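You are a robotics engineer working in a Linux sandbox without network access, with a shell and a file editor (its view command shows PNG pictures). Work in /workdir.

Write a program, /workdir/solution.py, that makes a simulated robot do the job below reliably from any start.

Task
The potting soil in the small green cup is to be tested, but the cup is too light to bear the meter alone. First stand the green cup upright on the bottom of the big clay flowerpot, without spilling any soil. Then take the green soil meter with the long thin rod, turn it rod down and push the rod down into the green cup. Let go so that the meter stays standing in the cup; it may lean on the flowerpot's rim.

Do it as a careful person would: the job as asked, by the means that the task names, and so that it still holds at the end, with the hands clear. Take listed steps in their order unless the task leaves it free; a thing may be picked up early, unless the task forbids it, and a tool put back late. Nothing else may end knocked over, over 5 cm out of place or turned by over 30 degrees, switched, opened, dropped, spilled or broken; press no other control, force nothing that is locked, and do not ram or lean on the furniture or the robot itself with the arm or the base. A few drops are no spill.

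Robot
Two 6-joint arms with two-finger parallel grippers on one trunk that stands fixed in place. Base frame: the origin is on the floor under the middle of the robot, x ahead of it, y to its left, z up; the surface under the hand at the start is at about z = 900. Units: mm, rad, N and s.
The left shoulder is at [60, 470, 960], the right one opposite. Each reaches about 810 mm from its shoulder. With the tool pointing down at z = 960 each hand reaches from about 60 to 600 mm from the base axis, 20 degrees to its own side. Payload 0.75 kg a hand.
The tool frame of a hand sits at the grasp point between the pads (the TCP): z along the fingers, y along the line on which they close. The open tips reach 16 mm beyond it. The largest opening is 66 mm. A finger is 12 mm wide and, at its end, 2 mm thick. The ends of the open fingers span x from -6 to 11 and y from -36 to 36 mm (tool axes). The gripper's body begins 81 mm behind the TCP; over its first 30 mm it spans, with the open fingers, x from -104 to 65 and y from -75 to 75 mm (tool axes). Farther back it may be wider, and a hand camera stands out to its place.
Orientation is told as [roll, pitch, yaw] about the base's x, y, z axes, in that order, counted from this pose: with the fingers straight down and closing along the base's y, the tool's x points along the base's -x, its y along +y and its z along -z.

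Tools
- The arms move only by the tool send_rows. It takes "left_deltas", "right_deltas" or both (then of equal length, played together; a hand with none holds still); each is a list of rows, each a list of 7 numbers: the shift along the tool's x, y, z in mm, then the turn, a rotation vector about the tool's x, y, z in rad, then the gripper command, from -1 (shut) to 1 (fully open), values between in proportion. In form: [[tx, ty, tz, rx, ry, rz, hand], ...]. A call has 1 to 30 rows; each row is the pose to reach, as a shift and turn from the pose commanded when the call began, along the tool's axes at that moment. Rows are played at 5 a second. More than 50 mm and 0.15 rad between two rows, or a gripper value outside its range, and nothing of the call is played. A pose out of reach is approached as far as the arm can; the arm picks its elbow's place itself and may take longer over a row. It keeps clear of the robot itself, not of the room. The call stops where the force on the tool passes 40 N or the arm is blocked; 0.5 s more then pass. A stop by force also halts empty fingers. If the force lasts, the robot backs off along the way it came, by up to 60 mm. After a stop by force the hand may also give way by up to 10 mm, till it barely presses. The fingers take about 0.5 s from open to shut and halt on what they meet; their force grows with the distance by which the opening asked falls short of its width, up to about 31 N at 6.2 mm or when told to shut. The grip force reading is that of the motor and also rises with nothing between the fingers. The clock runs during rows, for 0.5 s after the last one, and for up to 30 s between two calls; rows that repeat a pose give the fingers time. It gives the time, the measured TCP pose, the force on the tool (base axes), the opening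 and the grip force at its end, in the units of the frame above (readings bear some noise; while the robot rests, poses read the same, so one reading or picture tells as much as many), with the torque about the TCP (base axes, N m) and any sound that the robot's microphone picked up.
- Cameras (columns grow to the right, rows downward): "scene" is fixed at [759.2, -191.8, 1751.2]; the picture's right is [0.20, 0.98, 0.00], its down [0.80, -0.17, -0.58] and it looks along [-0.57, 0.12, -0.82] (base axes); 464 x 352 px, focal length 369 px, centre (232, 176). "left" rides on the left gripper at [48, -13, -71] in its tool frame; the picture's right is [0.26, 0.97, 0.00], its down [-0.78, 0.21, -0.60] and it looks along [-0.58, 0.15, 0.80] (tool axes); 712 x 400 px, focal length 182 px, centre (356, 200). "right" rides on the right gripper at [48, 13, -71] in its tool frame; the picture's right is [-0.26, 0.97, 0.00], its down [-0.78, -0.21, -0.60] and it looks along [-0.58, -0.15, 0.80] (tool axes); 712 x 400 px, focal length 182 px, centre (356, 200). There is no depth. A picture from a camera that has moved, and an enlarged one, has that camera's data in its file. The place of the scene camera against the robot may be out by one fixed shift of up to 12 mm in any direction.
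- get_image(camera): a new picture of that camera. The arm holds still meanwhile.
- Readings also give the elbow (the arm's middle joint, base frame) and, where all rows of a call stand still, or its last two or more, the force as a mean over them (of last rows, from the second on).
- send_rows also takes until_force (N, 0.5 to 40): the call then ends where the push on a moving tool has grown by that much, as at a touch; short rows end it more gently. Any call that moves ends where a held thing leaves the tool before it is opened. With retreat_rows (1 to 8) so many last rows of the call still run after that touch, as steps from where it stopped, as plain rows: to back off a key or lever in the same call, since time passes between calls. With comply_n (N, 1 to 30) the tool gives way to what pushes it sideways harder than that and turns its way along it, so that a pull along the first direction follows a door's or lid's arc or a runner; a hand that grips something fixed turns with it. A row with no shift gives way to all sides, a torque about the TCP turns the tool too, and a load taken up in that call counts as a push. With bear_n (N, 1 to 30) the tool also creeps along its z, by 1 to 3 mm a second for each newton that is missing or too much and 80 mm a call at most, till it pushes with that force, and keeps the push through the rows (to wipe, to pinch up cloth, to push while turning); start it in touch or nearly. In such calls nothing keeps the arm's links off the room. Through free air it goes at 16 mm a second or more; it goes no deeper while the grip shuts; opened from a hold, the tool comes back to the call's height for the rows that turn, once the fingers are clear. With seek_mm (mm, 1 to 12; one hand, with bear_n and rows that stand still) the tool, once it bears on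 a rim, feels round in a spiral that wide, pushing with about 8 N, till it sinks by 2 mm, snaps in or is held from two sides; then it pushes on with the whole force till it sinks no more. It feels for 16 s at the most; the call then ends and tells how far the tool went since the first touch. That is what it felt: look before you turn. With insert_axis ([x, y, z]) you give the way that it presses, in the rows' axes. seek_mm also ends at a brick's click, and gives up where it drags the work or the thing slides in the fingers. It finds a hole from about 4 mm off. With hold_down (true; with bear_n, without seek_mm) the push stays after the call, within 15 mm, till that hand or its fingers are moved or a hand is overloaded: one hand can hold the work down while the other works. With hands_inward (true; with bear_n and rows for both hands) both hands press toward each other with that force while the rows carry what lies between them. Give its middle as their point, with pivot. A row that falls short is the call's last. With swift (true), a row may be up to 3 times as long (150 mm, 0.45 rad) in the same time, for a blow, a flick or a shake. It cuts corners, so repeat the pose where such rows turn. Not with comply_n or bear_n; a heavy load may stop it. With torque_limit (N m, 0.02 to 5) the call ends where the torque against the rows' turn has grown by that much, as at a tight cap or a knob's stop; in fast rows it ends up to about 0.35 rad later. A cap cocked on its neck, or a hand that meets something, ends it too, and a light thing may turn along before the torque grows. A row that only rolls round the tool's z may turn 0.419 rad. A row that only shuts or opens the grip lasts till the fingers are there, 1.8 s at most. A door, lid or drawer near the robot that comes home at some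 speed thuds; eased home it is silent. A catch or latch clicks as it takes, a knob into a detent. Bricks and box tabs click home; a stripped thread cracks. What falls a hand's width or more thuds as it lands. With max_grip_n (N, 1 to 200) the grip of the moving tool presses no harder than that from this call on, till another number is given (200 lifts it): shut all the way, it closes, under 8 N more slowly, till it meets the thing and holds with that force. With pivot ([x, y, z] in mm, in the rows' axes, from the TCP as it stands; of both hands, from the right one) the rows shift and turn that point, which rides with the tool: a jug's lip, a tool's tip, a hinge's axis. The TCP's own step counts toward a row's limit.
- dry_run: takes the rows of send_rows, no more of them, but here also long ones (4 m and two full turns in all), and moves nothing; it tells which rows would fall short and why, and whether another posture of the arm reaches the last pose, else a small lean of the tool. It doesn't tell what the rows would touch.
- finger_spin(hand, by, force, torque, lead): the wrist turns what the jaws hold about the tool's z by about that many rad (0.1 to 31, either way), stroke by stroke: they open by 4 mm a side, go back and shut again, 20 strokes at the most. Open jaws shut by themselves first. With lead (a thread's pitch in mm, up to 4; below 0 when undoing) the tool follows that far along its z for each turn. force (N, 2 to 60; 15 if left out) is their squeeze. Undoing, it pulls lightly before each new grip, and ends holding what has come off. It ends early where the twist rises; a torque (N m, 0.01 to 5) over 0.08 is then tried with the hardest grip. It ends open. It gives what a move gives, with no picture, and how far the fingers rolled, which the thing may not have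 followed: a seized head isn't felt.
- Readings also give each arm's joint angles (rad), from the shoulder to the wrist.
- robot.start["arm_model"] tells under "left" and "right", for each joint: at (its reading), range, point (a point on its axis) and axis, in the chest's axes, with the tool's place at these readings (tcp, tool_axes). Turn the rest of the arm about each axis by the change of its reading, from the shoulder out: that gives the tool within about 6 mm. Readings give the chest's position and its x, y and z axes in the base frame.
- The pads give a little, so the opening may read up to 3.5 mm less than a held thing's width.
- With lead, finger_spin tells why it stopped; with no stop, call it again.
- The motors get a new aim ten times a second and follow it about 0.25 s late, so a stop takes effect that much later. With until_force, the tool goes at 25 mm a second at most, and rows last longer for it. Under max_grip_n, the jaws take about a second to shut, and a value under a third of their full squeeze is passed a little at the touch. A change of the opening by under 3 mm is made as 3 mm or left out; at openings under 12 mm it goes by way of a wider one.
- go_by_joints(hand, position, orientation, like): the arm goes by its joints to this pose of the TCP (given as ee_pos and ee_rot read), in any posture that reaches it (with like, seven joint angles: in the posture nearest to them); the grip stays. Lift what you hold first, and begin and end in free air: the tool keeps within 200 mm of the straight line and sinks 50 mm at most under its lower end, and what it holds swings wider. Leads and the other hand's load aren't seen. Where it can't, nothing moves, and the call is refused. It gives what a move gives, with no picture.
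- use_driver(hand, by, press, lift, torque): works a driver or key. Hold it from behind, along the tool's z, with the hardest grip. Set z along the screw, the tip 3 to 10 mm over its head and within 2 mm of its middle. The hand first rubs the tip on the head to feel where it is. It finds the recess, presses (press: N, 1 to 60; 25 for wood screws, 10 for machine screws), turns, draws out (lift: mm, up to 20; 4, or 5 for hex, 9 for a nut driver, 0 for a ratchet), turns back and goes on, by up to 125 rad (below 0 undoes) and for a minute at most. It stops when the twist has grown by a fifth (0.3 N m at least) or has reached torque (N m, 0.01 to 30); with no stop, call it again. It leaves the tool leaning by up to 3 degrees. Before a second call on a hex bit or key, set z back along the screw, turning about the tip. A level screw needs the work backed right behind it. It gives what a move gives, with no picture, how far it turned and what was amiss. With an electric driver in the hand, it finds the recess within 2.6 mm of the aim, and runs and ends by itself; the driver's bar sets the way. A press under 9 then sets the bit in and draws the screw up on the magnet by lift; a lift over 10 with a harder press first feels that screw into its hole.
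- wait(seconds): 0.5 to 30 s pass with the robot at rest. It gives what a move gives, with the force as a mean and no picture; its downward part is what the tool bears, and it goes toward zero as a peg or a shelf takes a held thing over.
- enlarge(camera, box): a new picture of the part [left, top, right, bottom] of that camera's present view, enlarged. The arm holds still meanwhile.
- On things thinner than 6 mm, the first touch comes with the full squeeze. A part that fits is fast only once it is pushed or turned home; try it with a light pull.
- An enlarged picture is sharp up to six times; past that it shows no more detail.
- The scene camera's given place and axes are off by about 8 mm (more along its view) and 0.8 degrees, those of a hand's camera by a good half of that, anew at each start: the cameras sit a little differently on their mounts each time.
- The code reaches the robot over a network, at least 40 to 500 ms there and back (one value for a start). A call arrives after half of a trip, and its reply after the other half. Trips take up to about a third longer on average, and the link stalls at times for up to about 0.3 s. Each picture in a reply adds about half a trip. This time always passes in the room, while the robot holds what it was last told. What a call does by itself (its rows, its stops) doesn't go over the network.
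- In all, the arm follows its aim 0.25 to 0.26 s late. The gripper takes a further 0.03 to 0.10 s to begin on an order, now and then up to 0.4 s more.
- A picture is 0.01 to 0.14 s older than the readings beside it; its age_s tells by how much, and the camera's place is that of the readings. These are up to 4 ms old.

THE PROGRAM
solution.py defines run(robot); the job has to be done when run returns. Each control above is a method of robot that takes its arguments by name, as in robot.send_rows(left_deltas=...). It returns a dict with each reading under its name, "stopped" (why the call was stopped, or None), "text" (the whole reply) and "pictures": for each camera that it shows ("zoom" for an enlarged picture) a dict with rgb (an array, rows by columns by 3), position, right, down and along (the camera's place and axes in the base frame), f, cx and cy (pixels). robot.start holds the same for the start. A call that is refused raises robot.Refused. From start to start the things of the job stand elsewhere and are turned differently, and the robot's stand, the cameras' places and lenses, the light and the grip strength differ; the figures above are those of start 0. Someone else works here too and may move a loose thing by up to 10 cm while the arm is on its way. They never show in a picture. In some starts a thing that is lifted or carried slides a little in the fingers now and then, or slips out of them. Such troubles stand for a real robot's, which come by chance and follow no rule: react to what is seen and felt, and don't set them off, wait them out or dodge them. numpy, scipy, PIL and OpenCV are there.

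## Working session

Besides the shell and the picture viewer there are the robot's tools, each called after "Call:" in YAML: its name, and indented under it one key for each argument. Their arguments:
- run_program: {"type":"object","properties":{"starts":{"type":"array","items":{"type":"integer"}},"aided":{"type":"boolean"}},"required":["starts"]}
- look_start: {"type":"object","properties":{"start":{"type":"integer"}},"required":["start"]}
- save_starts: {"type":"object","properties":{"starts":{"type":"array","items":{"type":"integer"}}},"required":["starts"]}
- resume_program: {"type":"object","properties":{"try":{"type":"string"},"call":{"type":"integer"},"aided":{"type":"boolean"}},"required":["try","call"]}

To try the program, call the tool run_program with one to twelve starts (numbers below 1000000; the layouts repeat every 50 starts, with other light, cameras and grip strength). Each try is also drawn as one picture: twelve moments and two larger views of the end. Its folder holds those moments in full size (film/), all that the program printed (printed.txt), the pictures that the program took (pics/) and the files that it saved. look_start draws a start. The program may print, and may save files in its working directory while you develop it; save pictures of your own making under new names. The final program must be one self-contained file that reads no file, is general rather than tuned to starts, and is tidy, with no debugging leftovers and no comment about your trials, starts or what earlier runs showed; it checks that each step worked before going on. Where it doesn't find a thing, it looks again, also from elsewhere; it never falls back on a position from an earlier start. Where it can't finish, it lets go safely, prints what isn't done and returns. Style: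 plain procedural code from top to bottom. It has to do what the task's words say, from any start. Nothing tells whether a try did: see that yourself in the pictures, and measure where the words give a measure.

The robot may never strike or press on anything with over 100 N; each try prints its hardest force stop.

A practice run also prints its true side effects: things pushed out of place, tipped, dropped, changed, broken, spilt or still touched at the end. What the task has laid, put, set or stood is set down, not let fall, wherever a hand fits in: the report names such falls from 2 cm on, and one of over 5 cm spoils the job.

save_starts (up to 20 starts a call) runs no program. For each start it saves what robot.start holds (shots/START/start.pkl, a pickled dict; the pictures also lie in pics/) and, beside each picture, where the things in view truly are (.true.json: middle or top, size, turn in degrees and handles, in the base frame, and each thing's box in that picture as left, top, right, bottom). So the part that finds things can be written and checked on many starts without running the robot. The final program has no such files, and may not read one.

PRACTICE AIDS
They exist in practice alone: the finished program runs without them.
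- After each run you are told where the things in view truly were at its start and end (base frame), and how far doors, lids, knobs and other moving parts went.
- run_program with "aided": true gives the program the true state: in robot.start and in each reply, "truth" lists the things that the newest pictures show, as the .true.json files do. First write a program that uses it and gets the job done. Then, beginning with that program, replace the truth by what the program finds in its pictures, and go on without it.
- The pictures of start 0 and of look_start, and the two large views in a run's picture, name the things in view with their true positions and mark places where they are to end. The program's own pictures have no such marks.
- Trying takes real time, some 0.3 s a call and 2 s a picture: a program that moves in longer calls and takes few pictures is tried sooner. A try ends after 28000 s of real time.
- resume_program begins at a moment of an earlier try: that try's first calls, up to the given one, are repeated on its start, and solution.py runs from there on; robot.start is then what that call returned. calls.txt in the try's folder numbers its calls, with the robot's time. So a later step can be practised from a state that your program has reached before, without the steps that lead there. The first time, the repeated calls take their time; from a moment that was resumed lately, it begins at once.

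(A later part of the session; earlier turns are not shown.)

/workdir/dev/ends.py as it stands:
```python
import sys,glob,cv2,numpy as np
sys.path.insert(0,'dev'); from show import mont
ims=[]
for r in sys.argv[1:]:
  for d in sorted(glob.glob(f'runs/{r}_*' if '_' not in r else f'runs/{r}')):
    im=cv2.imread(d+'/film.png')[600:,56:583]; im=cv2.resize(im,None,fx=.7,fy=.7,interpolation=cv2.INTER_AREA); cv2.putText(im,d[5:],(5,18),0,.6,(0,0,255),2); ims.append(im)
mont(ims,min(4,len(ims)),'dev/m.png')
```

Call:
run_program:
  starts: [1018,1042,1002,1006,1010,1016,1024,1028,1032,1036,1041,1045]

```text
start 1018: the program ran to its end; ended at 94 s after 73 calls; force stops 0; side effects: none; picture: runs/037_start1018/film.png
truly, at the start (base frame, mm): soil cup middle [309.0, 246.0, 943.0], turned -162.0 degrees; soil moisture meter middle [347.0, -97.0, 911.0], turned -15.0 degrees; soil cup top [309.0, 246.0, 904.0], turned -162.0 degrees; clay plant pot middle [350.0, 60.0, 970.0], turned -90.0 degrees; orange half middle [570.0, 200.0, 918.0], turned -90.0 degrees; coffee mill crank middle [640.0, -518.0, 1109.0], turned to -0.0 degrees (shut 0.0, open 360.0); orange half middle [570.0, 115.0, 918.0], turned -90.0 degrees; coffee mill drawer middle [615.0, -460.0, 931.0], slid to 0.0 (shut 0.0, open 75.0); hand coffee mill middle [640.0, -460.0, 986.0], turned -90.0 degrees; lemon half middle [660.0, 200.0, 914.0], turned -90.0 degrees; orange half middle [570.0, 30.0, 918.0], turned -90.0 degrees; washed lettuce heart middle [618.0, -639.0, 921.0], turned -90.0 degrees; lever citrus press middle [690.0, 380.0, 1077.0], turned -90.0 degrees; vacuum jar lid middle [616.0, 641.0, 1011.0], turned to 0.0 degrees (shut 0.0, open 100.0)
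truly, at the end (base frame, mm): soil cup middle [350.0, 52.0, 951.0], turned -139.0 degrees; clay pot top [350.0, 60.0, 908.0], turned -90.0 degrees; soil moisture meter middle [356.0, 12.0, 1017.0], turned 101.0 degrees; soil cup top [350.0, 52.0, 912.0], turned -139.0 degrees; coffee mill crank middle [640.0, -518.0, 1109.0], turned to -0.0 degrees (shut 0.0, open 360.0); vacuum pump knob middle [620.0, 640.0, 1077.0], slid to -0.0 (shut 0.0, open 30.0); coffee mill drawer middle [615.0, -460.0, 931.0], slid to 0.0 (shut 0.0, open 75.0); vacuum jar lid middle [616.0, 641.0, 1011.0], turned to 0.0 degrees (shut 0.0, open 100.0); hand coffee mill middle [640.0, -460.0, 986.0], turned -90.0 degrees; sponge middle [500.0, -750.0, 916.0]; washed lettuce heart middle [618.0, -639.0, 921.0], turned -90.0 degrees; vacuum storage jar middle [626.0, 640.0, 951.0], turned -90.0 degrees
truly, parts that move: coffee mill crank turns from 0 (shut) to 360 (open) degrees: -0 at the start, -0 to -0 on the way, -0 at the end; coffee mill drawer slides from 0 (shut) to 75 (open) mm: 0 at the start, 0 to 0 on the way, 0 at the end; vacuum jar lid turns from 0 (shut) to 100 (open) degrees: 0 at the start, 0 to 0 on the way, 0 at the end; vacuum release key slides from 0 (shut) to 3 (open) mm: -0 at the start, -0 to -0 on the way, -0 at the end; nut cracker ram slides from 0 (shut) to 47 (open) mm: 0.1 at the start, 0.1 to 0.1 on the way, 0.1 at the end; vacuum pump knob slides from 0 (shut) to 30 (open) mm: -0 at the start, -0 to -0 on the way, -0 at the end; nut cracker lever turns from 0 (shut) to 90 (open) degrees: 0.1 at the start, 0.1 to 0.1 on the way, 0.1 at the end
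Done: the cup stands in the flowerpot, and the meter stands in the cup

start 1042: the program ran to its end; ended at 111 s after 71 calls; force stops 0; side effects: none; picture: runs/037_start1042/film.png
truly, at the start (base frame, mm): soil cup middle [348.0, 301.0, 943.0], turned -52.0 degrees; clay pot top [319.0, 22.0, 908.0], turned 163.0 degrees; soil moisture meter middle [274.0, -227.0, 911.0], turned 101.0 degrees; soil cup top [348.0, 301.0, 904.0], turned -52.0 degrees; clay plant pot middle [319.0, 22.0, 970.0], turned 163.0 degrees; orange half middle [570.0, -20.0, 918.0], turned -90.0 degrees; orange half middle [570.0, 65.0, 918.0], turned -90.0 degrees; orange half middle [570.0, 150.0, 918.0], turned -90.0 degrees; lemon half middle [660.0, 65.0, 914.0], turned -90.0 degrees; citrus press ram middle [700.0, 330.0, 1191.0], slid to 0.0 (shut 0.0, open 90.0); lemon half middle [660.0, 150.0, 914.0], turned -90.0 degrees
truly, at the end (base frame, mm): soil cup middle [321.0, 14.0, 951.0], turned -17.0 degrees; clay pot top [319.0, 22.0, 908.0], turned 163.0 degrees; soil moisture meter middle [326.0, -27.0, 1016.0], turned 100.0 degrees; soil cup top [321.0, 14.0, 912.0], turned -17.0 degrees; coffee mill crank middle [640.0, -568.0, 1109.0], turned to -0.0 degrees (shut 0.0, open 360.0); coffee mill drawer middle [615.0, -510.0, 931.0], slid to 0.0 (shut 0.0, open 75.0); hand coffee mill middle [640.0, -510.0, 986.0], turned -90.0 degrees; nut cracker lever middle [694.0, -260.0, 1152.0], turned to 0.1 degrees (shut 0.0, open 90.0); washed lettuce heart middle [618.0, -689.0, 921.0], turned -90.0 degrees
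truly, parts that move: citrus press ram slides from 0 (shut) to 90 (open) mm: 0 at the start, 0 to 0 on the way, 0 at the end; coffee mill drawer slides from 0 (shut) to 75 (open) mm: 0 at the start, 0 to 0 on the way, 0 at the end; nut cracker lever turns from 0 (shut) to 90 (open) degrees: 0.1 at the start, 0.1 to 0.1 on the way, 0.1 at the end; vacuum jar lid turns from 0 (shut) to 100 (open) degrees: 0 at the start, 0 to 0 on the way, 0 at the end; vacuum release key slides from 0 (shut) to 3 (open) mm: -0 at the start, -0 to -0 on the way, -0 at the end; vacuum pump knob slides from 0 (shut) to 30 (open) mm: -0 at the start, -0 to -0 on the way, -0 at the end; coffee mill crank turns from 0 (shut) to 360 (open) degrees: -0 at the start, -0 to -0 on the way, -0 at the end; nut cracker ram slides from 0 (shut) to 47 (open) mm: 0.1 at the start, 0.1 to 0.1 on the way, 0.1 at the end
Done: the cup stands in the flowerpot, and the meter stands in the cup

start 1002: the program ran to its end; ended at 100 s after 73 calls; force stops 0; side effects: none; picture: runs/037_start1002/film.png
truly, at the start (base frame, mm): soil cup middle [393.0, 255.0, 943.0], turned 78.0 degrees; soil moisture meter middle [321.0, -183.0, 911.0], turned -31.0 degrees; soil cup top [393.0, 255.0, 904.0], turned 78.0 degrees; clay plant pot middle [350.0, 110.0, 970.0], turned -90.0 degrees; orange half middle [570.0, 250.0, 918.0], turned -90.0 degrees; coffee mill crank middle [640.0, -468.0, 1109.0], turned to -0.0 degrees (shut 0.0, open 360.0); citrus press ram middle [700.0, 430.0, 1191.0], slid to 0.0 (shut 0.0, open 90.0); orange half middle [570.0, 165.0, 918.0], turned -90.0 degrees; sponge middle [500.0, -700.0, 916.0]; coffee mill drawer middle [615.0, -410.0, 931.0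], slid to 0.0 (shut 0.0, open 75.0); lemon half middle [660.0, 250.0, 914.0], turned -90.0 degrees; hand coffee mill middle [640.0, -410.0, 986.0], turned -90.0 degrees; lever citrus press middle [690.0, 430.0, 1077.0], turned -90.0 degrees; washed lettuce heart middle [618.0, -589.0, 921.0], turned -90.0 degrees; vacuum pump knob middle [620.0, 690.0, 1077.0], slid to -0.0 (shut 0.0, open 30.0); orange half middle [570.0, 80.0, 918.0], turned -90.0 degrees
truly, at the end (base frame, mm): soil cup middle [353.0, 102.0, 951.0], turned 33.0 degrees; clay pot top [351.0, 110.0, 908.0], turned -91.0 degrees; soil moisture meter middle [369.0, 64.0, 1017.0], turned 108.0 degrees; soil cup top [353.0, 102.0, 912.0], turned 33.0 degrees; coffee mill crank middle [640.0, -468.0, 1109.0], turned to -0.0 degrees (shut 0.0, open 360.0); sponge middle [500.0, -700.0, 916.0]; vacuum release key middle [605.0, 650.0, 1017.0], slid to -0.0 (shut 0.0, open 3.0); coffee mill drawer middle [615.0, -410.0, 931.0], slid to 0.0 (shut 0.0, open 75.0); vacuum pump knob middle [620.0, 690.0, 1077.0], slid to -0.0 (shut 0.0, open 30.0); hand coffee mill middle [640.0, -410.0, 986.0], turned -90.0 degrees; clay plant pot middle [351.0, 110.0, 970.0], turned -91.0 degrees; washed lettuce heart middle [618.0, -589.0, 921.0], turned -90.0 degrees; vacuum jar lid middle [616.0, 691.0, 1011.0], turned to 0.0 degrees (shut 0.0, open 100.0); orange half middle [570.0, 250.0, 918.0], turned -90.0 degrees
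truly, parts that move: coffee mill crank turns from 0 (shut) to 360 (open) degrees: -0 at the start, -0 to -0 on the way, -0 at the end; citrus press ram slides from 0 (shut) to 90 (open) mm: 0 at the start, 0 to 0 on the way, 0 at the end; coffee mill drawer slides from 0 (shut) to 75 (open) mm: 0 at the start, 0 to 0 on the way, 0 at the end; vacuum pump knob slides from 0 (shut) to 30 (open) mm: -0 at the start, -0 to -0 on the way, -0 at the end; vacuum release key slides from 0 (shut) to 3 (open) mm: -0 at the start, -0 to -0 on the way, -0 at the end; nut cracker ram slides from 0 (shut) to 47 (open) mm: 0.1 at the start, 0.1 to 0.1 on the way, 0.1 at the end; nut cracker lever turns from 0 (shut) to 90 (open) degrees: 0.1 at the start, 0.1 to 0.1 on the way, 0.1 at the end; vacuum jar lid turns from 0 (shut) to 100 (open) degrees: 0 at the start, 0 to 0 on the way, 0 at the end
Done: the cup stands in the flowerpot, and the meter stands in the cup

start 1006: the program ran to its end; ended at 166 s after 107 calls; force stops 0; side effects: none; picture: runs/037_start1006/film.png
truly, at the start (base frame, mm): soil cup middle [283.0, 172.0, 943.0], turned -46.0 degrees; soil moisture meter middle [333.0, -227.0, 911.0], turned 140.0 degrees; soil cup top [283.0, 172.0, 904.0], turned -46.0 degrees; clay plant pot middle [405.0, -5.0, 970.0], turned -79.0 degrees; orange half middle [570.0, 150.0, 918.0], turned -90.0 degrees; orange half middle [570.0, 65.0, 918.0], turned -90.0 degrees; orange half middle [570.0, -20.0, 918.0], turned -90.0 degrees; lemon half middle [660.0, 150.0, 914.0], turned -90.0 degrees; lemon half middle [660.0, 65.0, 914.0], turned -90.0 degrees
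truly, at the end (base frame, mm): soil cup middle [410.0, -12.0, 951.0], turned 11.0 degrees; clay pot top [405.0, -5.0, 908.0], turned -79.0 degrees; soil moisture meter middle [413.0, -50.0, 1015.0], turned 86.0 degrees; soil cup top [410.0, -12.0, 912.0], turned 11.0 degrees; coffee mill crank middle [640.0, -568.0, 1109.0], turned to -0.0 degrees (shut 0.0, open 360.0); coffee mill drawer middle [615.0, -510.0, 931.0], slid to 0.0 (shut 0.0, open 75.0); hand coffee mill middle [640.0, -510.0, 986.0], turned -90.0 degrees
truly, parts that move: coffee mill crank turns from 0 (shut) to 360 (open) degrees: -0 at the start, -0 to -0 on the way, -0 at the end; coffee mill drawer slides from 0 (shut) to 75 (open) mm: 0 at the start, 0 to 0 on the way, 0 at the end; nut cracker lever turns from 0 (shut) to 90 (open) degrees: 0.1 at the start, 0.1 to 0.1 on the way, 0.1 at the end; vacuum release key slides from 0 (shut) to 3 (open) mm: -0 at the start, -0 to -0 on the way, -0 at the end; nut cracker ram slides from 0 (shut) to 47 (open) mm: 0.1 at the start, 0.1 to 0.1 on the way, 0.1 at the end; vacuum pump knob slides from 0 (shut) to 30 (open) mm: -0 at the start, -0 to -0 on the way, -0 at the end; vacuum jar lid turns from 0 (shut) to 100 (open) degrees: 0 at the start, 0 to 0 on the way, 0 at the end; citrus press ram slides from 0 (shut) to 90 (open) mm: 0 at the start, 0 to 0 on the way, 0 at the end
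Done: the cup stands in the flowerpot, and the meter stands in the cup

start 1010: the program ran to its end; ended at 101 s after 74 calls; force stops 0; side effects: none; picture: runs/037_start1010/film.png
truly, at the start (base frame, mm): soil cup middle [359.0, 211.0, 943.0], turned -55.0 degrees; soil moisture meter middle [386.0, -169.0, 911.0], turned -3.0 degrees; soil cup top [359.0, 211.0, 904.0], turned -55.0 degrees; clay plant pot middle [400.0, 60.0, 970.0], turned -90.0 degrees; orange half middle [620.0, 200.0, 918.0], turned -90.0 degrees; orange half middle [620.0, 115.0, 918.0], turned -90.0 degrees; orange half middle [620.0, 30.0, 918.0], turned -90.0 degrees; lemon half middle [710.0, 200.0, 914.0], turned -90.0 degrees; lemon half middle [710.0, 115.0, 914.0], turned -90.0 degrees; baking unit top drawer middle [477.0, 430.0, 708.0], slid to 0.0 (shut 0.0, open 405.0)
truly, at the end (base frame, mm): soil cup middle [404.0, 53.0, 951.0], turned -51.0 degrees; clay pot top [400.0, 60.0, 908.0], turned -90.0 degrees; soil moisture meter middle [410.0, 14.0, 1016.0], turned 101.0 degrees; soil cup top [404.0, 53.0, 912.0], turned -51.0 degrees; coffee mill crank middle [690.0, -518.0, 1109.0], turned to -0.0 degrees (shut 0.0, open 360.0); coffee mill drawer middle [665.0, -460.0, 931.0], slid to 0.0 (shut 0.0, open 75.0); hand coffee mill middle [690.0, -460.0, 986.0], turned -90.0 degrees; sponge middle [550.0, -750.0, 916.0]
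truly, parts that move: baking unit top drawer slides from 0 (shut) to 405 (open) mm: 0 at the start, 0 to 0 on the way, 0 at the end; coffee mill drawer slides from 0 (shut) to 75 (open) mm: 0 at the start, 0 to 0 on the way, 0 at the end; citrus press ram slides from 0 (shut) to 90 (open) mm: 0 at the start, 0 to 0 on the way, 0 at the end; nut cracker ram slides from 0 (shut) to 47 (open) mm: 0.1 at the start, 0.1 to 0.1 on the way, 0.1 at the end; nut cracker lever turns from 0 (shut) to 90 (open) degrees: 0.1 at the start, 0.1 to 0.1 on the way, 0.1 at the end; vacuum pump knob slides from 0 (shut) to 30 (open) mm: -0 at the start, -0 to -0 on the way, -0 at the end; vacuum jar lid turns from 0 (shut) to 100 (open) degrees: 0 at the start, 0 to 0 on the way, 0 at the end; vacuum release key slides from 0 (shut) to 3 (open) mm: -0 at the start, -0 to -0 on the way, -0 at the end
Done: the cup stands in the flowerpot, and the meter stands in the cup

start 1016: the program ran to its end; ended at 127 s after 92 calls; force stops 0; side effects: none; picture: runs/037_start1016/film.png
truly, at the start (base frame, mm): soil cup middle [461.0, 270.0, 943.0], turned 138.0 degrees; soil moisture meter middle [342.0, -215.0, 911.0], turned -86.0 degrees; clay plant pot middle [382.0, 74.0, 970.0], turned 53.0 degrees; orange half middle [570.0, 30.0, 918.0], turned -90.0 degrees; orange half middle [570.0, 200.0, 918.0], turned -90.0 degrees; orange half middle [570.0, 115.0, 918.0], turned -90.0 degrees; lemon half middle [660.0, 200.0, 914.0], turned -90.0 degrees; lemon half middle [660.0, 115.0, 914.0], turned -90.0 degrees; nut cracker ram middle [700.0, -180.0, 1035.0], slid to 0.1 (shut 0.0, open 47.0); lever nut cracker middle [650.0, -180.0, 985.0], turned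 -90.0 degrees; nut cracker lever middle [694.0, -210.0, 1152.0], turned to 0.1 degrees (shut 0.0, open 90.0)
truly, at the end (base frame, mm): soil cup middle [384.0, 66.0, 951.0], turned 79.0 degrees; clay pot top [382.0, 74.0, 908.0], turned 53.0 degrees; soil moisture meter middle [392.0, 27.0, 1017.0], turned 100.0 degrees; soil cup top [384.0, 66.0, 912.0], turned 79.0 degrees; coffee mill crank middle [640.0, -518.0, 1109.0], turned to -0.0 degrees (shut 0.0, open 360.0); vacuum release key middle [605.0, 600.0, 1017.0], slid to -0.0 (shut 0.0, open 3.0); vacuum pump knob middle [620.0, 640.0, 1077.0], slid to -0.0 (shut 0.0, open 30.0); vacuum jar lid middle [616.0, 641.0, 1011.0], turned to 0.0 degrees (shut 0.0, open 100.0); coffee mill drawer middle [615.0, -460.0, 931.0], slid to 0.0 (shut 0.0, open 75.0); hand coffee mill middle [640.0, -460.0, 986.0], turned -90.0 degrees; sponge middle [500.0, -750.0, 916.0]; vacuum storage jar middle [626.0, 640.0, 951.0], turned -90.0 degrees; washed lettuce heart middle [618.0, -639.0, 921.0], turned -90.0 degrees; clay plant pot middle [382.0, 74.0, 970.0], turned 53.0 degrees; orange half middle [570.0, 200.0, 918.0], turned -90.0 degrees
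truly, parts that move: nut cracker ram slides from 0 (shut) to 47 (open) mm: 0.1 at the start, 0.1 to 0.1 on the way, 0.1 at the end; nut cracker lever turns from 0 (shut) to 90 (open) degrees: 0.1 at the start, 0.1 to 0.1 on the way, 0.1 at the end; coffee mill drawer slides from 0 (shut) to 75 (open) mm: 0 at the start, 0 to 0 on the way, 0 at the end; vacuum release key slides from 0 (shut) to 3 (open) mm: -0 at the start, -0 to -0 on the way, -0 at the end; vacuum pump knob slides from 0 (shut) to 30 (open) mm: -0 at the start, -0 to -0 on the way, -0 at the end; vacuum jar lid turns from 0 (shut) to 100 (open) degrees: 0 at the start, 0 to 0 on the way, 0 at the end; citrus press ram slides from 0 (shut) to 90 (open) mm: 0 at the start, 0 to 0 on the way, 0 at the end; citrus press lever turns from 0 (shut) to 95 (open) degrees: 0 at the start, 0 to 0 on the way, 0 at the end
Done: the cup stands in the flowerpot, and the meter stands in the cup

start 1024: the program ran to its end; ended at 121 s after 72 calls; force stops 0; side effects: none; picture: runs/037_start1024/film.png
truly, at the start (base frame, mm): soil cup middle [299.0, 220.0, 943.0], turned -98.0 degrees; clay pot top [327.0, 42.0, 908.0], turned -144.0 degrees; soil moisture meter middle [343.0, -193.0, 911.0], turned 73.0 degrees; soil cup top [299.0, 220.0, 904.0], turned -98.0 degrees; clay plant pot middle [327.0, 42.0, 970.0], turned -144.0 degrees; orange half middle [570.0, 200.0, 918.0], turned -90.0 degrees; orange half middle [570.0, 115.0, 918.0], turned -90.0 degrees; orange half middle [570.0, 30.0, 918.0], turned -90.0 degrees; lemon half middle [660.0, 200.0, 914.0], turned -90.0 degrees; lemon half middle [660.0, 115.0, 914.0], turned -90.0 degrees; nut cracker ram middle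 [700.0, -180.0, 1035.0], slid to 0.1 (shut 0.0, open 47.0); lever nut cracker middle [650.0, -180.0, 985.0], turned -90.0 degrees; nut cracker lever middle [694.0, -210.0, 1152.0], turned to 0.1 degrees (shut 0.0, open 90.0)
truly, at the end (base frame, mm): soil cup middle [327.0, 34.0, 951.0], turned -71.0 degrees; clay pot top [327.0, 42.0, 908.0], turned -144.0 degrees; soil moisture meter middle [338.0, -7.0, 1017.0], turned 102.0 degrees; soil cup top [327.0, 34.0, 912.0], turned -71.0 degrees; coffee mill crank middle [640.0, -518.0, 1109.0], turned to -0.0 degrees (shut 0.0, open 360.0); vacuum release key middle [605.0, 600.0, 1017.0], slid to -0.0 (shut 0.0, open 3.0); vacuum pump knob middle [620.0, 640.0, 1077.0], slid to -0.0 (shut 0.0, open 30.0); vacuum jar lid middle [616.0, 641.0, 1011.0], turned to 0.0 degrees (shut 0.0, open 100.0); coffee mill drawer middle [615.0, -460.0, 931.0], slid to 0.0 (shut 0.0, open 75.0); hand coffee mill middle [640.0, -460.0, 986.0], turned -90.0 degrees; sponge middle [500.0, -750.0, 916.0]; vacuum storage jar middle [626.0, 640.0, 951.0], turned -90.0 degrees; washed lettuce heart middle [618.0, -639.0, 921.0], turned -90.0 degrees
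truly, parts that move: nut cracker ram slides from 0 (shut) to 47 (open) mm: 0.1 at the start, 0.1 to 0.1 on the way, 0.1 at the end; nut cracker lever turns from 0 (shut) to 90 (open) degrees: 0.1 at the start, 0.1 to 0.1 on the way, 0.1 at the end; coffee mill drawer slides from 0 (shut) to 75 (open) mm: 0 at the start, 0 to 0 on the way, 0 at the end; vacuum release key slides from 0 (shut) to 3 (open) mm: -0 at the start, -0 to -0 on the way, -0 at the end; coffee mill crank turns from 0 (shut) to 360 (open) degrees: -0 at the start, -0 to -0 on the way, -0 at the end; vacuum pump knob slides from 0 (shut) to 30 (open) mm: -0 at the start, -0 to -0 on the way, -0 at the end; vacuum jar lid turns from 0 (shut) to 100 (open) degrees: 0 at the start, 0 to 0 on the way, 0 at the end; citrus press ram slides from 0 (shut) to 90 (open) mm: 0 at the start, 0 to 0 on the way, 0 at the end
Done: the cup stands in the flowerpot, and the meter stands in the cup

start 1028: the program ran to its end; ended at 119 s after 71 calls; force stops 0; side effects: none; picture: runs/037_start1028/film.png
truly, at the start (base frame, mm): soil cup middle [283.0, 297.0, 943.0], turned 172.0 degrees; soil moisture meter middle [381.0, -142.0, 911.0], turned -168.0 degrees; vacuum release key middle [605.0, 600.0, 1017.0], slid to -0.0 (shut 0.0, open 3.0); vacuum pump knob middle [620.0, 640.0, 1077.0], slid to -0.0 (shut 0.0, open 30.0); vacuum jar lid middle [616.0, 641.0, 1011.0], turned to 0.0 degrees (shut 0.0, open 100.0); citrus press ram middle [700.0, 380.0, 1191.0], slid to 0.0 (shut 0.0, open 90.0); coffee mill crank middle [640.0, -518.0, 1109.0], turned to -0.0 degrees (shut 0.0, open 360.0); vacuum storage jar middle [626.0, 640.0, 951.0], turned -90.0 degrees; orange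 half middle [570.0, 200.0, 918.0], turned -90.0 degrees; lever citrus press middle [690.0, 380.0, 1077.0], turned -90.0 degrees; clay plant pot middle [343.0, 77.0, 970.0], turned -33.0 degrees; baking unit top drawer middle [426.0, 430.0, 708.0], slid to 0.0 (shut 0.0, open 405.0); coffee mill drawer middle [615.0, -460.0, 931.0], slid to 0.0 (shut 0.0, open 75.0); hand coffee mill middle [640.0, -460.0, 986.0], turned -90.0 degrees; lemon half middle [660.0, 200.0, 914.0], turned -90.0 degrees; orange half middle [570.0, 115.0, 918.0], turned -90.0 degrees
truly, at the end (base frame, mm): soil cup middle [343.0, 69.0, 951.0], turned -108.0 degrees; clay pot top [343.0, 77.0, 908.0], turned -33.0 degrees; soil moisture meter middle [349.0, 31.0, 1016.0], turned 102.0 degrees; soil cup top [343.0, 69.0, 912.0], turned -108.0 degrees; coffee mill crank middle [640.0, -518.0, 1109.0], turned to -0.0 degrees (shut 0.0, open 360.0); vacuum release key middle [605.0, 600.0, 1017.0], slid to -0.0 (shut 0.0, open 3.0); vacuum pump knob middle [620.0, 640.0, 1077.0], slid to -0.0 (shut 0.0, open 30.0); coffee mill drawer middle [615.0, -460.0, 931.0], slid to 0.0 (shut 0.0, open 75.0); hand coffee mill middle [640.0, -460.0, 986.0], turned -90.0 degrees; vacuum jar lid middle [616.0, 641.0, 1011.0], turned to 0.0 degrees (shut 0.0, open 100.0); sponge middle [500.0, -750.0, 916.0]; citrus press ram middle [700.0, 380.0, 1191.0], slid to 0.0 (shut 0.0, open 90.0); washed lettuce heart middle [618.0, -639.0, 921.0], turned -90.0 degrees; clay plant pot middle [343.0, 77.0, 970.0], turned -33.0 degrees; vacuum storage jar middle [626.0, 640.0, 951.0], turned -90.0 degrees; orange half middle [570.0, 200.0, 918.0], turned -90.0 degrees
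truly, parts that move: vacuum release key slides from 0 (shut) to 3 (open) mm: -0 at the start, -0 to -0 on the way, -0 at the end; vacuum pump knob slides from 0 (shut) to 30 (open) mm: -0 at the start, -0 to -0 on the way, -0 at the end; vacuum jar lid turns from 0 (shut) to 100 (open) degrees: 0 at the start, 0 to 0 on the way, 0 at the end; citrus press ram slides from 0 (shut) to 90 (open) mm: 0 at the start, 0 to 0 on the way, 0 at the end; coffee mill crank turns from 0 (shut) to 360 (open) degrees: -0 at the start, -0 to -0 on the way, -0 at the end; baking unit top drawer slides from 0 (shut) to 405 (open) mm: 0 at the start, 0 to 0 on the way, 0 at the end; coffee mill drawer slides from 0 (shut) to 75 (open) mm: 0 at the start, 0 to 0 on the way, 0 at the end; citrus press lever turns from 0 (shut) to 95 (open) degrees: 0 at the start, 0 to 0 on the way, 0 at the end
Done: the cup stands in the flowerpot, and the meter stands in the cup

start 1032: the program ran to its end; ended at 127 s after 74 calls; force stops 0; side effects: none; picture: runs/037_start1032/film.png
truly, at the start (base frame, mm): soil cup middle [411.0, 301.0, 943.0], turned 149.0 degrees; soil moisture meter middle [449.0, -45.0, 911.0], turned -8.0 degrees; clay plant pot middle [386.0, 109.0, 970.0], turned 70.0 degrees; orange half middle [620.0, 30.0, 918.0], turned -90.0 degrees; orange half middle [620.0, 200.0, 918.0], turned -90.0 degrees; orange half middle [620.0, 115.0, 918.0], turned -90.0 degrees; vacuum release key middle [655.0, 600.0, 1017.0], slid to -0.0 (shut 0.0, open 3.0); baking unit top drawer middle [477.0, 430.0, 708.0], slid to 0.0 (shut 0.0, open 405.0); vacuum jar lid middle [666.0, 641.0, 1011.0], turned to 0.0 degrees (shut 0.0, open 100.0)
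truly, at the end (base frame, mm): soil cup middle [386.0, 100.0, 951.0], turned 66.0 degrees; clay pot top [386.0, 109.0, 908.0], turned 70.0 degrees; soil moisture meter middle [399.0, 65.0, 1016.0], turned 108.0 degrees; soil cup top [386.0, 100.0, 912.0], turned 66.0 degrees; coffee mill crank middle [690.0, -518.0, 1109.0], turned to -0.0 degrees (shut 0.0, open 360.0); vacuum release key middle [655.0, 600.0, 1017.0], slid to -0.0 (shut 0.0, open 3.0); vacuum pump knob middle [670.0, 640.0, 1077.0], slid to -0.0 (shut 0.0, open 30.0); clay plant pot middle [386.0, 109.0, 970.0], turned 70.0 degrees; coffee mill drawer middle [665.0, -460.0, 931.0], slid to 0.0 (shut 0.0, open 75.0); vacuum jar lid middle [666.0, 641.0, 1011.0], turned to 0.0 degrees (shut 0.0, open 100.0); hand coffee mill middle [690.0, -460.0, 986.0], turned -90.0 degrees; sponge middle [550.0, -750.0, 916.0]
truly, parts that move: vacuum release key slides from 0 (shut) to 3 (open) mm: -0 at the start, -0 to -0 on the way, -0 at the end; baking unit top drawer slides from 0 (shut) to 405 (open) mm: 0 at the start, 0 to 0 on the way, 0 at the end; vacuum jar lid turns from 0 (shut) to 100 (open) degrees: 0 at the start, 0 to 0 on the way, 0 at the end; coffee mill crank turns from 0 (shut) to 360 (open) degrees: -0 at the start, -0 to -0 on the way, -0 at the end; coffee mill drawer slides from 0 (shut) to 75 (open) mm: 0 at the start, 0 to 0 on the way, 0 at the end; vacuum pump knob slides from 0 (shut) to 30 (open) mm: -0 at the start, -0 to -0 on the way, -0 at the end; nut cracker ram slides from 0 (shut) to 47 (open) mm: 0.1 at the start, 0.1 to 0.1 on the way, 0.1 at the end; nut cracker lever turns from 0 (shut) to 90 (open) degrees: 0.1 at the start, 0.1 to 0.1 on the way, 0.1 at the end
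Done: the cup stands in the flowerpot, and the meter stands in the cup

start 1036: the program ran to its end; ended at 148 s after 105 calls; force stops 0; side effects: none; picture: runs/037_start1036/film.png
truly, at the start (base frame, mm): soil cup middle [338.0, 280.0, 943.0], turned -43.0 degrees; clay pot top [314.0, 101.0, 908.0], turned 133.0 degrees; soil moisture meter middle [344.0, -149.0, 911.0], turned -137.0 degrees; soil cup top [338.0, 280.0, 904.0], turned -43.0 degrees; clay plant pot middle [314.0, 101.0, 970.0], turned 133.0 degrees; coffee mill crank middle [640.0, -468.0, 1109.0], turned to -0.0 degrees (shut 0.0, open 360.0); sponge middle [500.0, -700.0, 916.0]; coffee mill drawer middle [615.0, -410.0, 931.0], slid to 0.0 (shut 0.0, open 75.0); hand coffee mill middle [640.0, -410.0, 986.0], turned -90.0 degrees; orange half middle [570.0, 250.0, 918.0], turned -90.0 degrees; washed lettuce heart middle [618.0, -589.0, 921.0], turned -90.0 degrees; orange half middle [570.0, 165.0, 918.0], turned -90.0 degrees; citrus press ram middle [700.0, 430.0, 1191.0], slid to 0.0 (shut 0.0, open 90.0)
truly, at the end (base frame, mm): soil cup middle [314.0, 92.0, 951.0], turned -49.0 degrees; clay pot top [314.0, 101.0, 908.0], turned 133.0 degrees; soil moisture meter middle [324.0, 56.0, 1017.0], turned 109.0 degrees; soil cup top [314.0, 92.0, 912.0], turned -49.0 degrees; coffee mill crank middle [640.0, -468.0, 1109.0], turned to -0.0 degrees (shut 0.0, open 360.0); vacuum release key middle [605.0, 650.0, 1017.0], slid to -0.0 (shut 0.0, open 3.0); sponge middle [500.0, -700.0, 916.0]; vacuum pump knob middle [620.0, 690.0, 1077.0], slid to -0.0 (shut 0.0, open 30.0); coffee mill drawer middle [615.0, -410.0, 931.0], slid to 0.0 (shut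 0.0, open 75.0); hand coffee mill middle [640.0, -410.0, 986.0], turned -90.0 degrees; washed lettuce heart middle [618.0, -589.0, 921.0], turned -90.0 degrees; vacuum jar lid middle [616.0, 691.0, 1011.0], turned to 0.0 degrees (shut 0.0, open 100.0); clay plant pot middle [314.0, 101.0, 970.0], turned 133.0 degrees; orange half middle [570.0, 250.0, 918.0], turned -90.0 degrees; washed lettuce heart middle [615.0, -694.0, 917.0], turned -87.0 degrees
truly, parts that move: coffee mill crank turns from 0 (shut) to 360 (open) degrees: -0 at the start, -0 to -0 on the way, -0 at the end; coffee mill drawer slides from 0 (shut) to 75 (open) mm: 0 at the start, 0 to 0 on the way, 0 at the end; citrus press ram slides from 0 (shut) to 90 (open) mm: 0 at the start, 0 to 0 on the way, 0 at the end; baking unit top drawer slides from 0 (shut) to 405 (open) mm: 0 at the start, 0 to 0 on the way, 0 at the end; vacuum release key slides from 0 (shut) to 3 (open) mm: -0 at the start, -0 to -0 on the way, -0 at the end; vacuum pump knob slides from 0 (shut) to 30 (open) mm: -0 at the start, -0 to -0 on the way, -0 at the end; vacuum jar lid turns from 0 (shut) to 100 (open) degrees: 0 at the start, 0 to 0 on the way, 0 at the end; nut cracker lever turns from 0 (shut) to 90 (open) degrees: 0.1 at the start, 0.1 to 0.1 on the way, 0.1 at the end
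Done: the cup stands in the flowerpot, and the meter stands in the cup

start 1041: the program ran to its end; ended at 135 s after 105 calls; force stops 1, the hardest at 40 N; side effects: none; picture: runs/037_start1041/film.png
truly, at the start (base frame, mm): soil cup middle [398.0, 226.0, 943.0], turned -50.0 degrees; clay pot top [311.0, 77.0, 908.0], turned 93.0 degrees; soil moisture meter middle [346.0, -193.0, 911.0], turned -88.0 degrees; clay plant pot middle [311.0, 77.0, 970.0], turned 93.0 degrees; orange half middle [570.0, 30.0, 918.0], turned -90.0 degrees; orange half middle [570.0, 115.0, 918.0], turned -90.0 degrees; orange half middle [570.0, 200.0, 918.0], turned -90.0 degrees; nut cracker ram middle [700.0, -180.0, 1035.0], slid to 0.1 (shut 0.0, open 47.0); lever nut cracker middle [650.0, -180.0, 985.0], turned -90.0 degrees; lemon half middle [660.0, 115.0, 914.0], turned -90.0 degrees; lemon half middle [660.0, 200.0, 914.0], turned -90.0 degrees; nut cracker lever middle [694.0, -210.0, 1152.0], turned to 0.1 degrees (shut 0.0, open 90.0)
truly, at the end (base frame, mm): soil cup middle [311.0, 68.0, 951.0], turned -107.0 degrees; clay pot top [311.0, 77.0, 908.0], turned 93.0 degrees; soil moisture meter middle [321.0, 34.0, 1015.0], turned 115.0 degrees; soil cup top [311.0, 68.0, 912.0], turned -107.0 degrees; coffee mill crank middle [640.0, -518.0, 1109.0], turned to -0.0 degrees (shut 0.0, open 360.0); vacuum pump knob middle [620.0, 640.0, 1077.0], slid to -0.0 (shut 0.0, open 30.0); vacuum jar lid middle [616.0, 641.0, 1011.0], turned to 0.0 degrees (shut 0.0, open 100.0); coffee mill drawer middle [615.0, -460.0, 931.0], slid to 0.0 (shut 0.0, open 75.0); hand coffee mill middle [640.0, -460.0, 986.0], turned -90.0 degrees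; sponge middle [500.0, -750.0, 916.0]; washed lettuce heart middle [618.0, -639.0, 921.0], turned -90.0 degrees; vacuum storage jar middle [626.0, 640.0, 951.0], turned -90.0 degrees; clay plant pot middle [311.0, 77.0, 970.0], turned 93.0 degrees; orange half middle [570.0, 200.0, 918.0], turned -90.0 degrees
truly, parts that move: nut cracker ram slides from 0 (shut) to 47 (open) mm: 0.1 at the start, 0.1 to 0.1 on the way, 0.1 at the end; nut cracker lever turns from 0 (shut) to 90 (open) degrees: 0.1 at the start, 0.1 to 0.1 on the way, 0.1 at the end; coffee mill crank turns from 0 (shut) to 360 (open) degrees: -0 at the start, -0 to -0 on the way, -0 at the end; coffee mill drawer slides from 0 (shut) to 75 (open) mm: 0 at the start, 0 to 0 on the way, 0 at the end; vacuum release key slides from 0 (shut) to 3 (open) mm: -0 at the start, -0 to -0 on the way, -0 at the end; vacuum pump knob slides from 0 (shut) to 30 (open) mm: -0 at the start, -0 to -0 on the way, -0 at the end; vacuum jar lid turns from 0 (shut) to 100 (open) degrees: 0 at the start, 0 to 0 on the way, 0 at the end; citrus press ram slides from 0 (shut) to 90 (open) mm: 0 at the start, 0 to 0 on the way, 0 at the end
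Done: the cup stands in the flowerpot, and the meter stands in the cup

start 1045: the program ran to its end; ended at 122 s after 75 calls; force stops 0; side effects: none; picture: runs/037_start1045/film.png
truly, at the start (base frame, mm): soil cup middle [413.0, 297.0, 943.0], turned 155.0 degrees; soil moisture meter middle [386.0, -181.0, 911.0], turned -25.0 degrees; soil cup top [413.0, 297.0, 904.0], turned 155.0 degrees; clay plant pot middle [422.0, 51.0, 970.0], turned 105.0 degrees; orange half middle [570.0, 80.0, 918.0], turned -90.0 degrees; orange half middle [570.0, 250.0, 918.0], turned -90.0 degrees; orange half middle [570.0, 165.0, 918.0], turned -90.0 degrees; nut cracker ram middle [700.0, -130.0, 1035.0], slid to 0.1 (shut 0.0, open 47.0); nut cracker lever middle [694.0, -160.0, 1152.0], turned to 0.1 degrees (shut 0.0, open 90.0); lever nut cracker middle [650.0, -130.0, 985.0], turned -90.0 degrees; lemon half middle [660.0, 250.0, 914.0], turned -90.0 degrees
truly, at the end (base frame, mm): soil cup middle [427.0, 44.0, 951.0], turned 130.0 degrees; clay pot top [422.0, 51.0, 908.0], turned 105.0 degrees; soil moisture meter middle [429.0, 5.0, 1017.0], turned 93.0 degrees; soil cup top [427.0, 44.0, 912.0], turned 130.0 degrees; coffee mill crank middle [640.0, -468.0, 1109.0], turned to -0.0 degrees (shut 0.0, open 360.0); sponge middle [500.0, -700.0, 916.0]; coffee mill drawer middle [615.0, -410.0, 931.0], slid to 0.0 (shut 0.0, open 75.0); hand coffee mill middle [640.0, -410.0, 986.0], turned -90.0 degrees; washed lettuce heart middle [618.0, -589.0, 921.0], turned -90.0 degrees; vacuum jar lid middle [616.0, 691.0, 1011.0], turned to 0.0 degrees (shut 0.0, open 100.0); orange half middle [570.0, 250.0, 918.0], turned -90.0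 degrees; washed lettuce heart middle [615.0, -694.0, 917.0], turned -87.0 degrees; vacuum storage jar middle [626.0, 690.0, 951.0], turned -90.0 degrees
truly, parts that move: nut cracker ram slides from 0 (shut) to 47 (open) mm: 0.1 at the start, 0.1 to 0.1 on the way, 0.1 at the end; nut cracker lever turns from 0 (shut) to 90 (open) degrees: 0.1 at the start, 0.1 to 0.1 on the way, 0.1 at the end; citrus press ram slides from 0 (shut) to 90 (open) mm: 0 at the start, 0 to 0 on the way, 0 at the end; vacuum pump knob slides from 0 (shut) to 30 (open) mm: -0 at the start, -0 to -0 on the way, -0 at the end; vacuum jar lid turns from 0 (shut) to 100 (open) degrees: 0 at the start, 0 to 0 on the way, 0 at the end; vacuum release key slides from 0 (shut) to 3 (open) mm: -0 at the start, -0 to -0 on the way, -0 at the end; coffee mill drawer slides from 0 (shut) to 75 (open) mm: 0 at the start, 0 to 0 on the way, 0 at the end; coffee mill crank turns from 0 (shut) to 360 (open) degrees: -0 at the start, -0 to -0 on the way, -0 at the end
Done: the cup stands in the flowerpot, and the meter stands in the cup
```

```bash
cd /workdir && md5sum solution.py dev/solution_v4.py && python3 dev/ends.py 037 && ls; ls tries 2>/dev/null | tail -20
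```

```text
46d0e7aeaf457cdd52ac888da267f15a  solution.py
46d0e7aeaf457cdd52ac888da267f15a  dev/solution_v4.py
build.sh
dev
pics
runs
shots
solution.py
src
start0
```

View /workdir/dev/m.png

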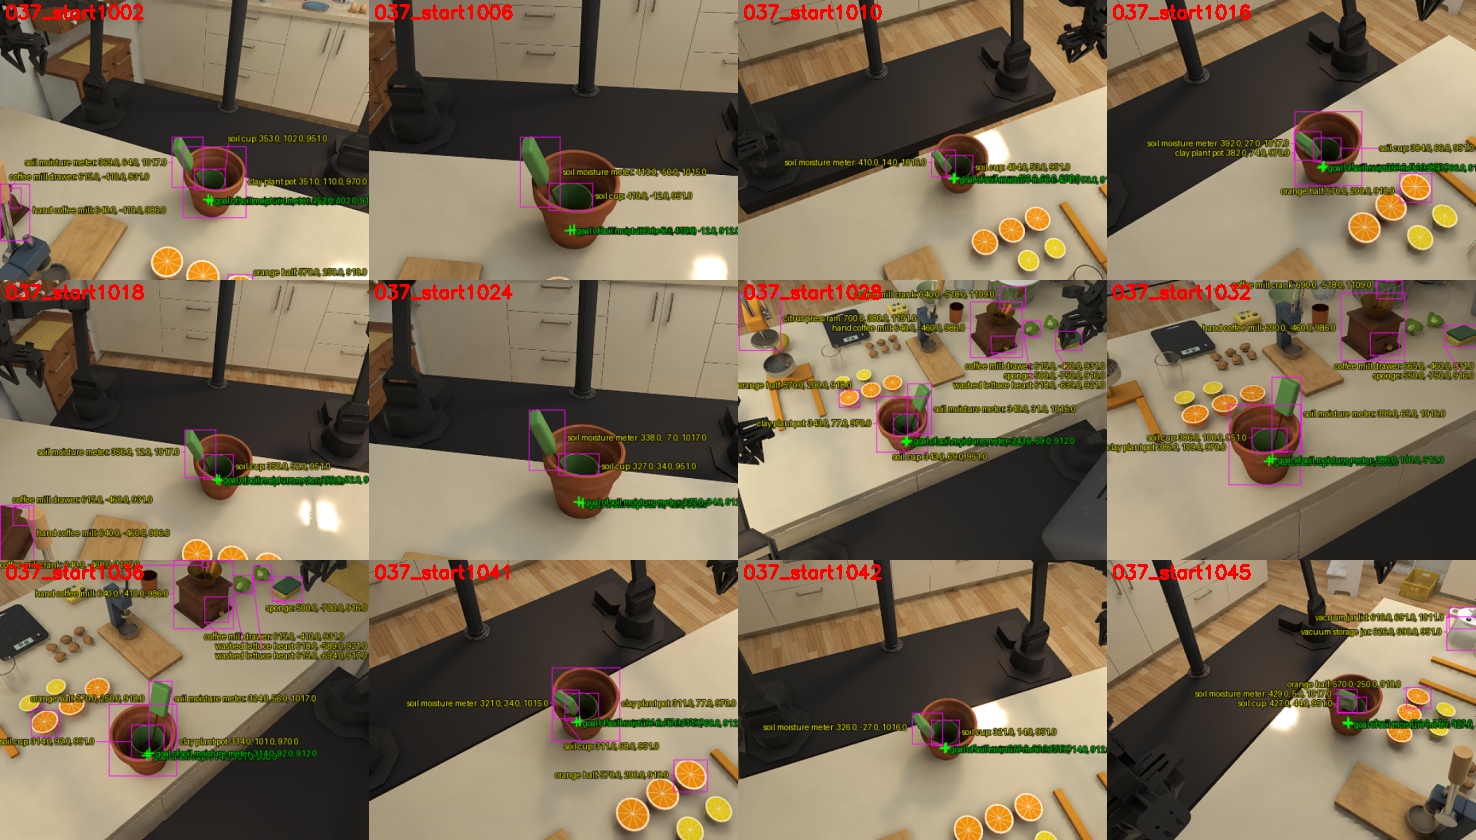

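```bash
cd /workdir && ls runs | tail -14; for s in 1041 1006 1016 1036; do echo "=== $s"; cat runs/037_start$s/printed.txt; done; echo; cat runs/037_start1041/calls.txt | cut -c1-200
```

```text
035_start918
036_start918
037_start1002
037_start1006
037_start1010
037_start1016
037_start1018
037_start1024
037_start1028
037_start1032
037_start1036
037_start1041
037_start1042
037_start1045
=== 1041
Done: the cup stands in the flowerpot, and the meter stands in the cup
=== 1006
Done: the cup stands in the flowerpot, and the meter stands in the cup
=== 1016
Done: the cup stands in the flowerpot, and the meter stands in the cup
=== 1036
Done: the cup stands in the flowerpot, and the meter stands in the cup

1 0.4 s enlarge
2 0.7 s enlarge
3 0.9 s enlarge
4 1.0 s enlarge
5 5.5 s send_rows
6 8.2 s send_rows
7 8.2 s get_image
8 10.7 s send_rows
9 10.7 s get_image
10 12.3 s send_rows
11 12.4 s get_image
12 13.4 s send_rows
13 14.8 s send_rows
14 14.9 s get_image
15 17.1 s send_rows
16 17.1 s get_image
17 20.3 s send_rows
18 20.3 s get_image
19 23.7 s send_rows
20 23.7 s get_image
21 26.6 s send_rows
22 26.6 s get_image
23 29.0 s send_rows
24 29.1 s get_image
25 31.3 s send_rows
26 31.4 s get_image
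27 32.9 s send_rows
28 35.6 s send_rows
29 35.6 s get_image
30 36.8 s send_rows
31 40.8 s send_rows
32 40.8 s enlarge
33 41.0 s enlarge
34 41.1 s enlarge
35 45.9 s send_rows
36 46.0 s get_image
37 48.3 s send_rows
38 48.3 s get_image
39 51.7 s send_rows
40 51.8 s enlarge
41 51.9 s enlarge
42 52.1 s enlarge
43 57.0 s send_rows
44 57.1 s get_image
45 62.3 s send_rows
46 62.4 s get_image
47 64.7 s send_rows
48 64.7 s get_image
49 66.4 s send_rows
50 66.5 s get_image
51 67.7 s send_rows
52 69.0 s send_rows
53 69.1 s get_image
54 71.3 s send_rows
55 71.4 s get_image
56 74.5 s send_rows
57 74.6 s get_image
58 77.6 s send_rows
59 77.7 s get_image
60 80.3 s send_rows
61 80.3 s get_image
62 81.5 s send_rows
63 82.3 s send_rows
64 83.0 s send_rows
65 83.9 s send_rows
66 87.3 s send_rows
67 88.1 s send_rows
68 88.2 s enlarge
69 88.4 s enlarge
70 88.5 s enlarge
71 92.1 s send_rows
72 92.1 s get_image
73 94.6 s send_rows
74 94.7 s get_image
75 95.7 s send_rows
76 95.8 s get_image
77 96.9 s send_rows
78 98.2 s send_rows
79 98.3 s get_image
80 100.5 s send_rows
81 100.6 s get_image
82 103.7 s send_rows
83 103.8 s get_image
84 108.9 s send_rows
85 109.0 s get_image
86 109.2 s enlarge
87 111.6 s send_rows
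88 111.7 s get_image
89 111.9 s enlarge
90 113.9 s send_rows
91 114.0 s get_image
92 114.2 s enlarge
93 118.1 s send_rows
94 118.1 s get_image
95 118.4 s enlarge
96 120.3 s send_rows
97 120.4 s get_image
98 120.7 s enlarge
99 122.2 s send_rows
100 125.4 s send_rows
101 128.0 s wait
102 128.0 s enlarge
103 128.1 s get_image
104 130.1 s send_rows
105 135.3 s send_rows
```

```bash
cd /workdir && ls runs/037_start1041; cat dev/seq2.py; python3 dev/seq2.py 037_start1041 1 105 dev/m.png 48
```

```text
calls.txt
film
film.png
pics
printed.txt
solution.py
import sys,glob,cv2,json,numpy as np
sys.path.insert(0,'dev'); from show import mont
r=sys.argv[1]; lo,hi=int(sys.argv[2]),int(sys.argv[3]); ims=[]
for f in sorted(glob.glob(f'runs/{r}/pics/*.png')):
    n=int(f.split('/')[-1][:3])
    if not lo<=n<=hi: continue
    j=json.load(open(f[:-4]+'.json')); im=cv2.imread(f)
    if 'left' in f or 'right' in f: im=im[:,92:620]
    im=cv2.resize(im,(232,176),interpolation=cv2.INTER_AREA)
    cv2.putText(im,f.split('/')[-1][:5]+' z%d'%j['position'][2],(3,12),0,.42,(0,0,255),1); ims.append(im)
mont(ims[:int(sys.argv[5])],6,sys.argv[4]); print(len(ims))
43
```

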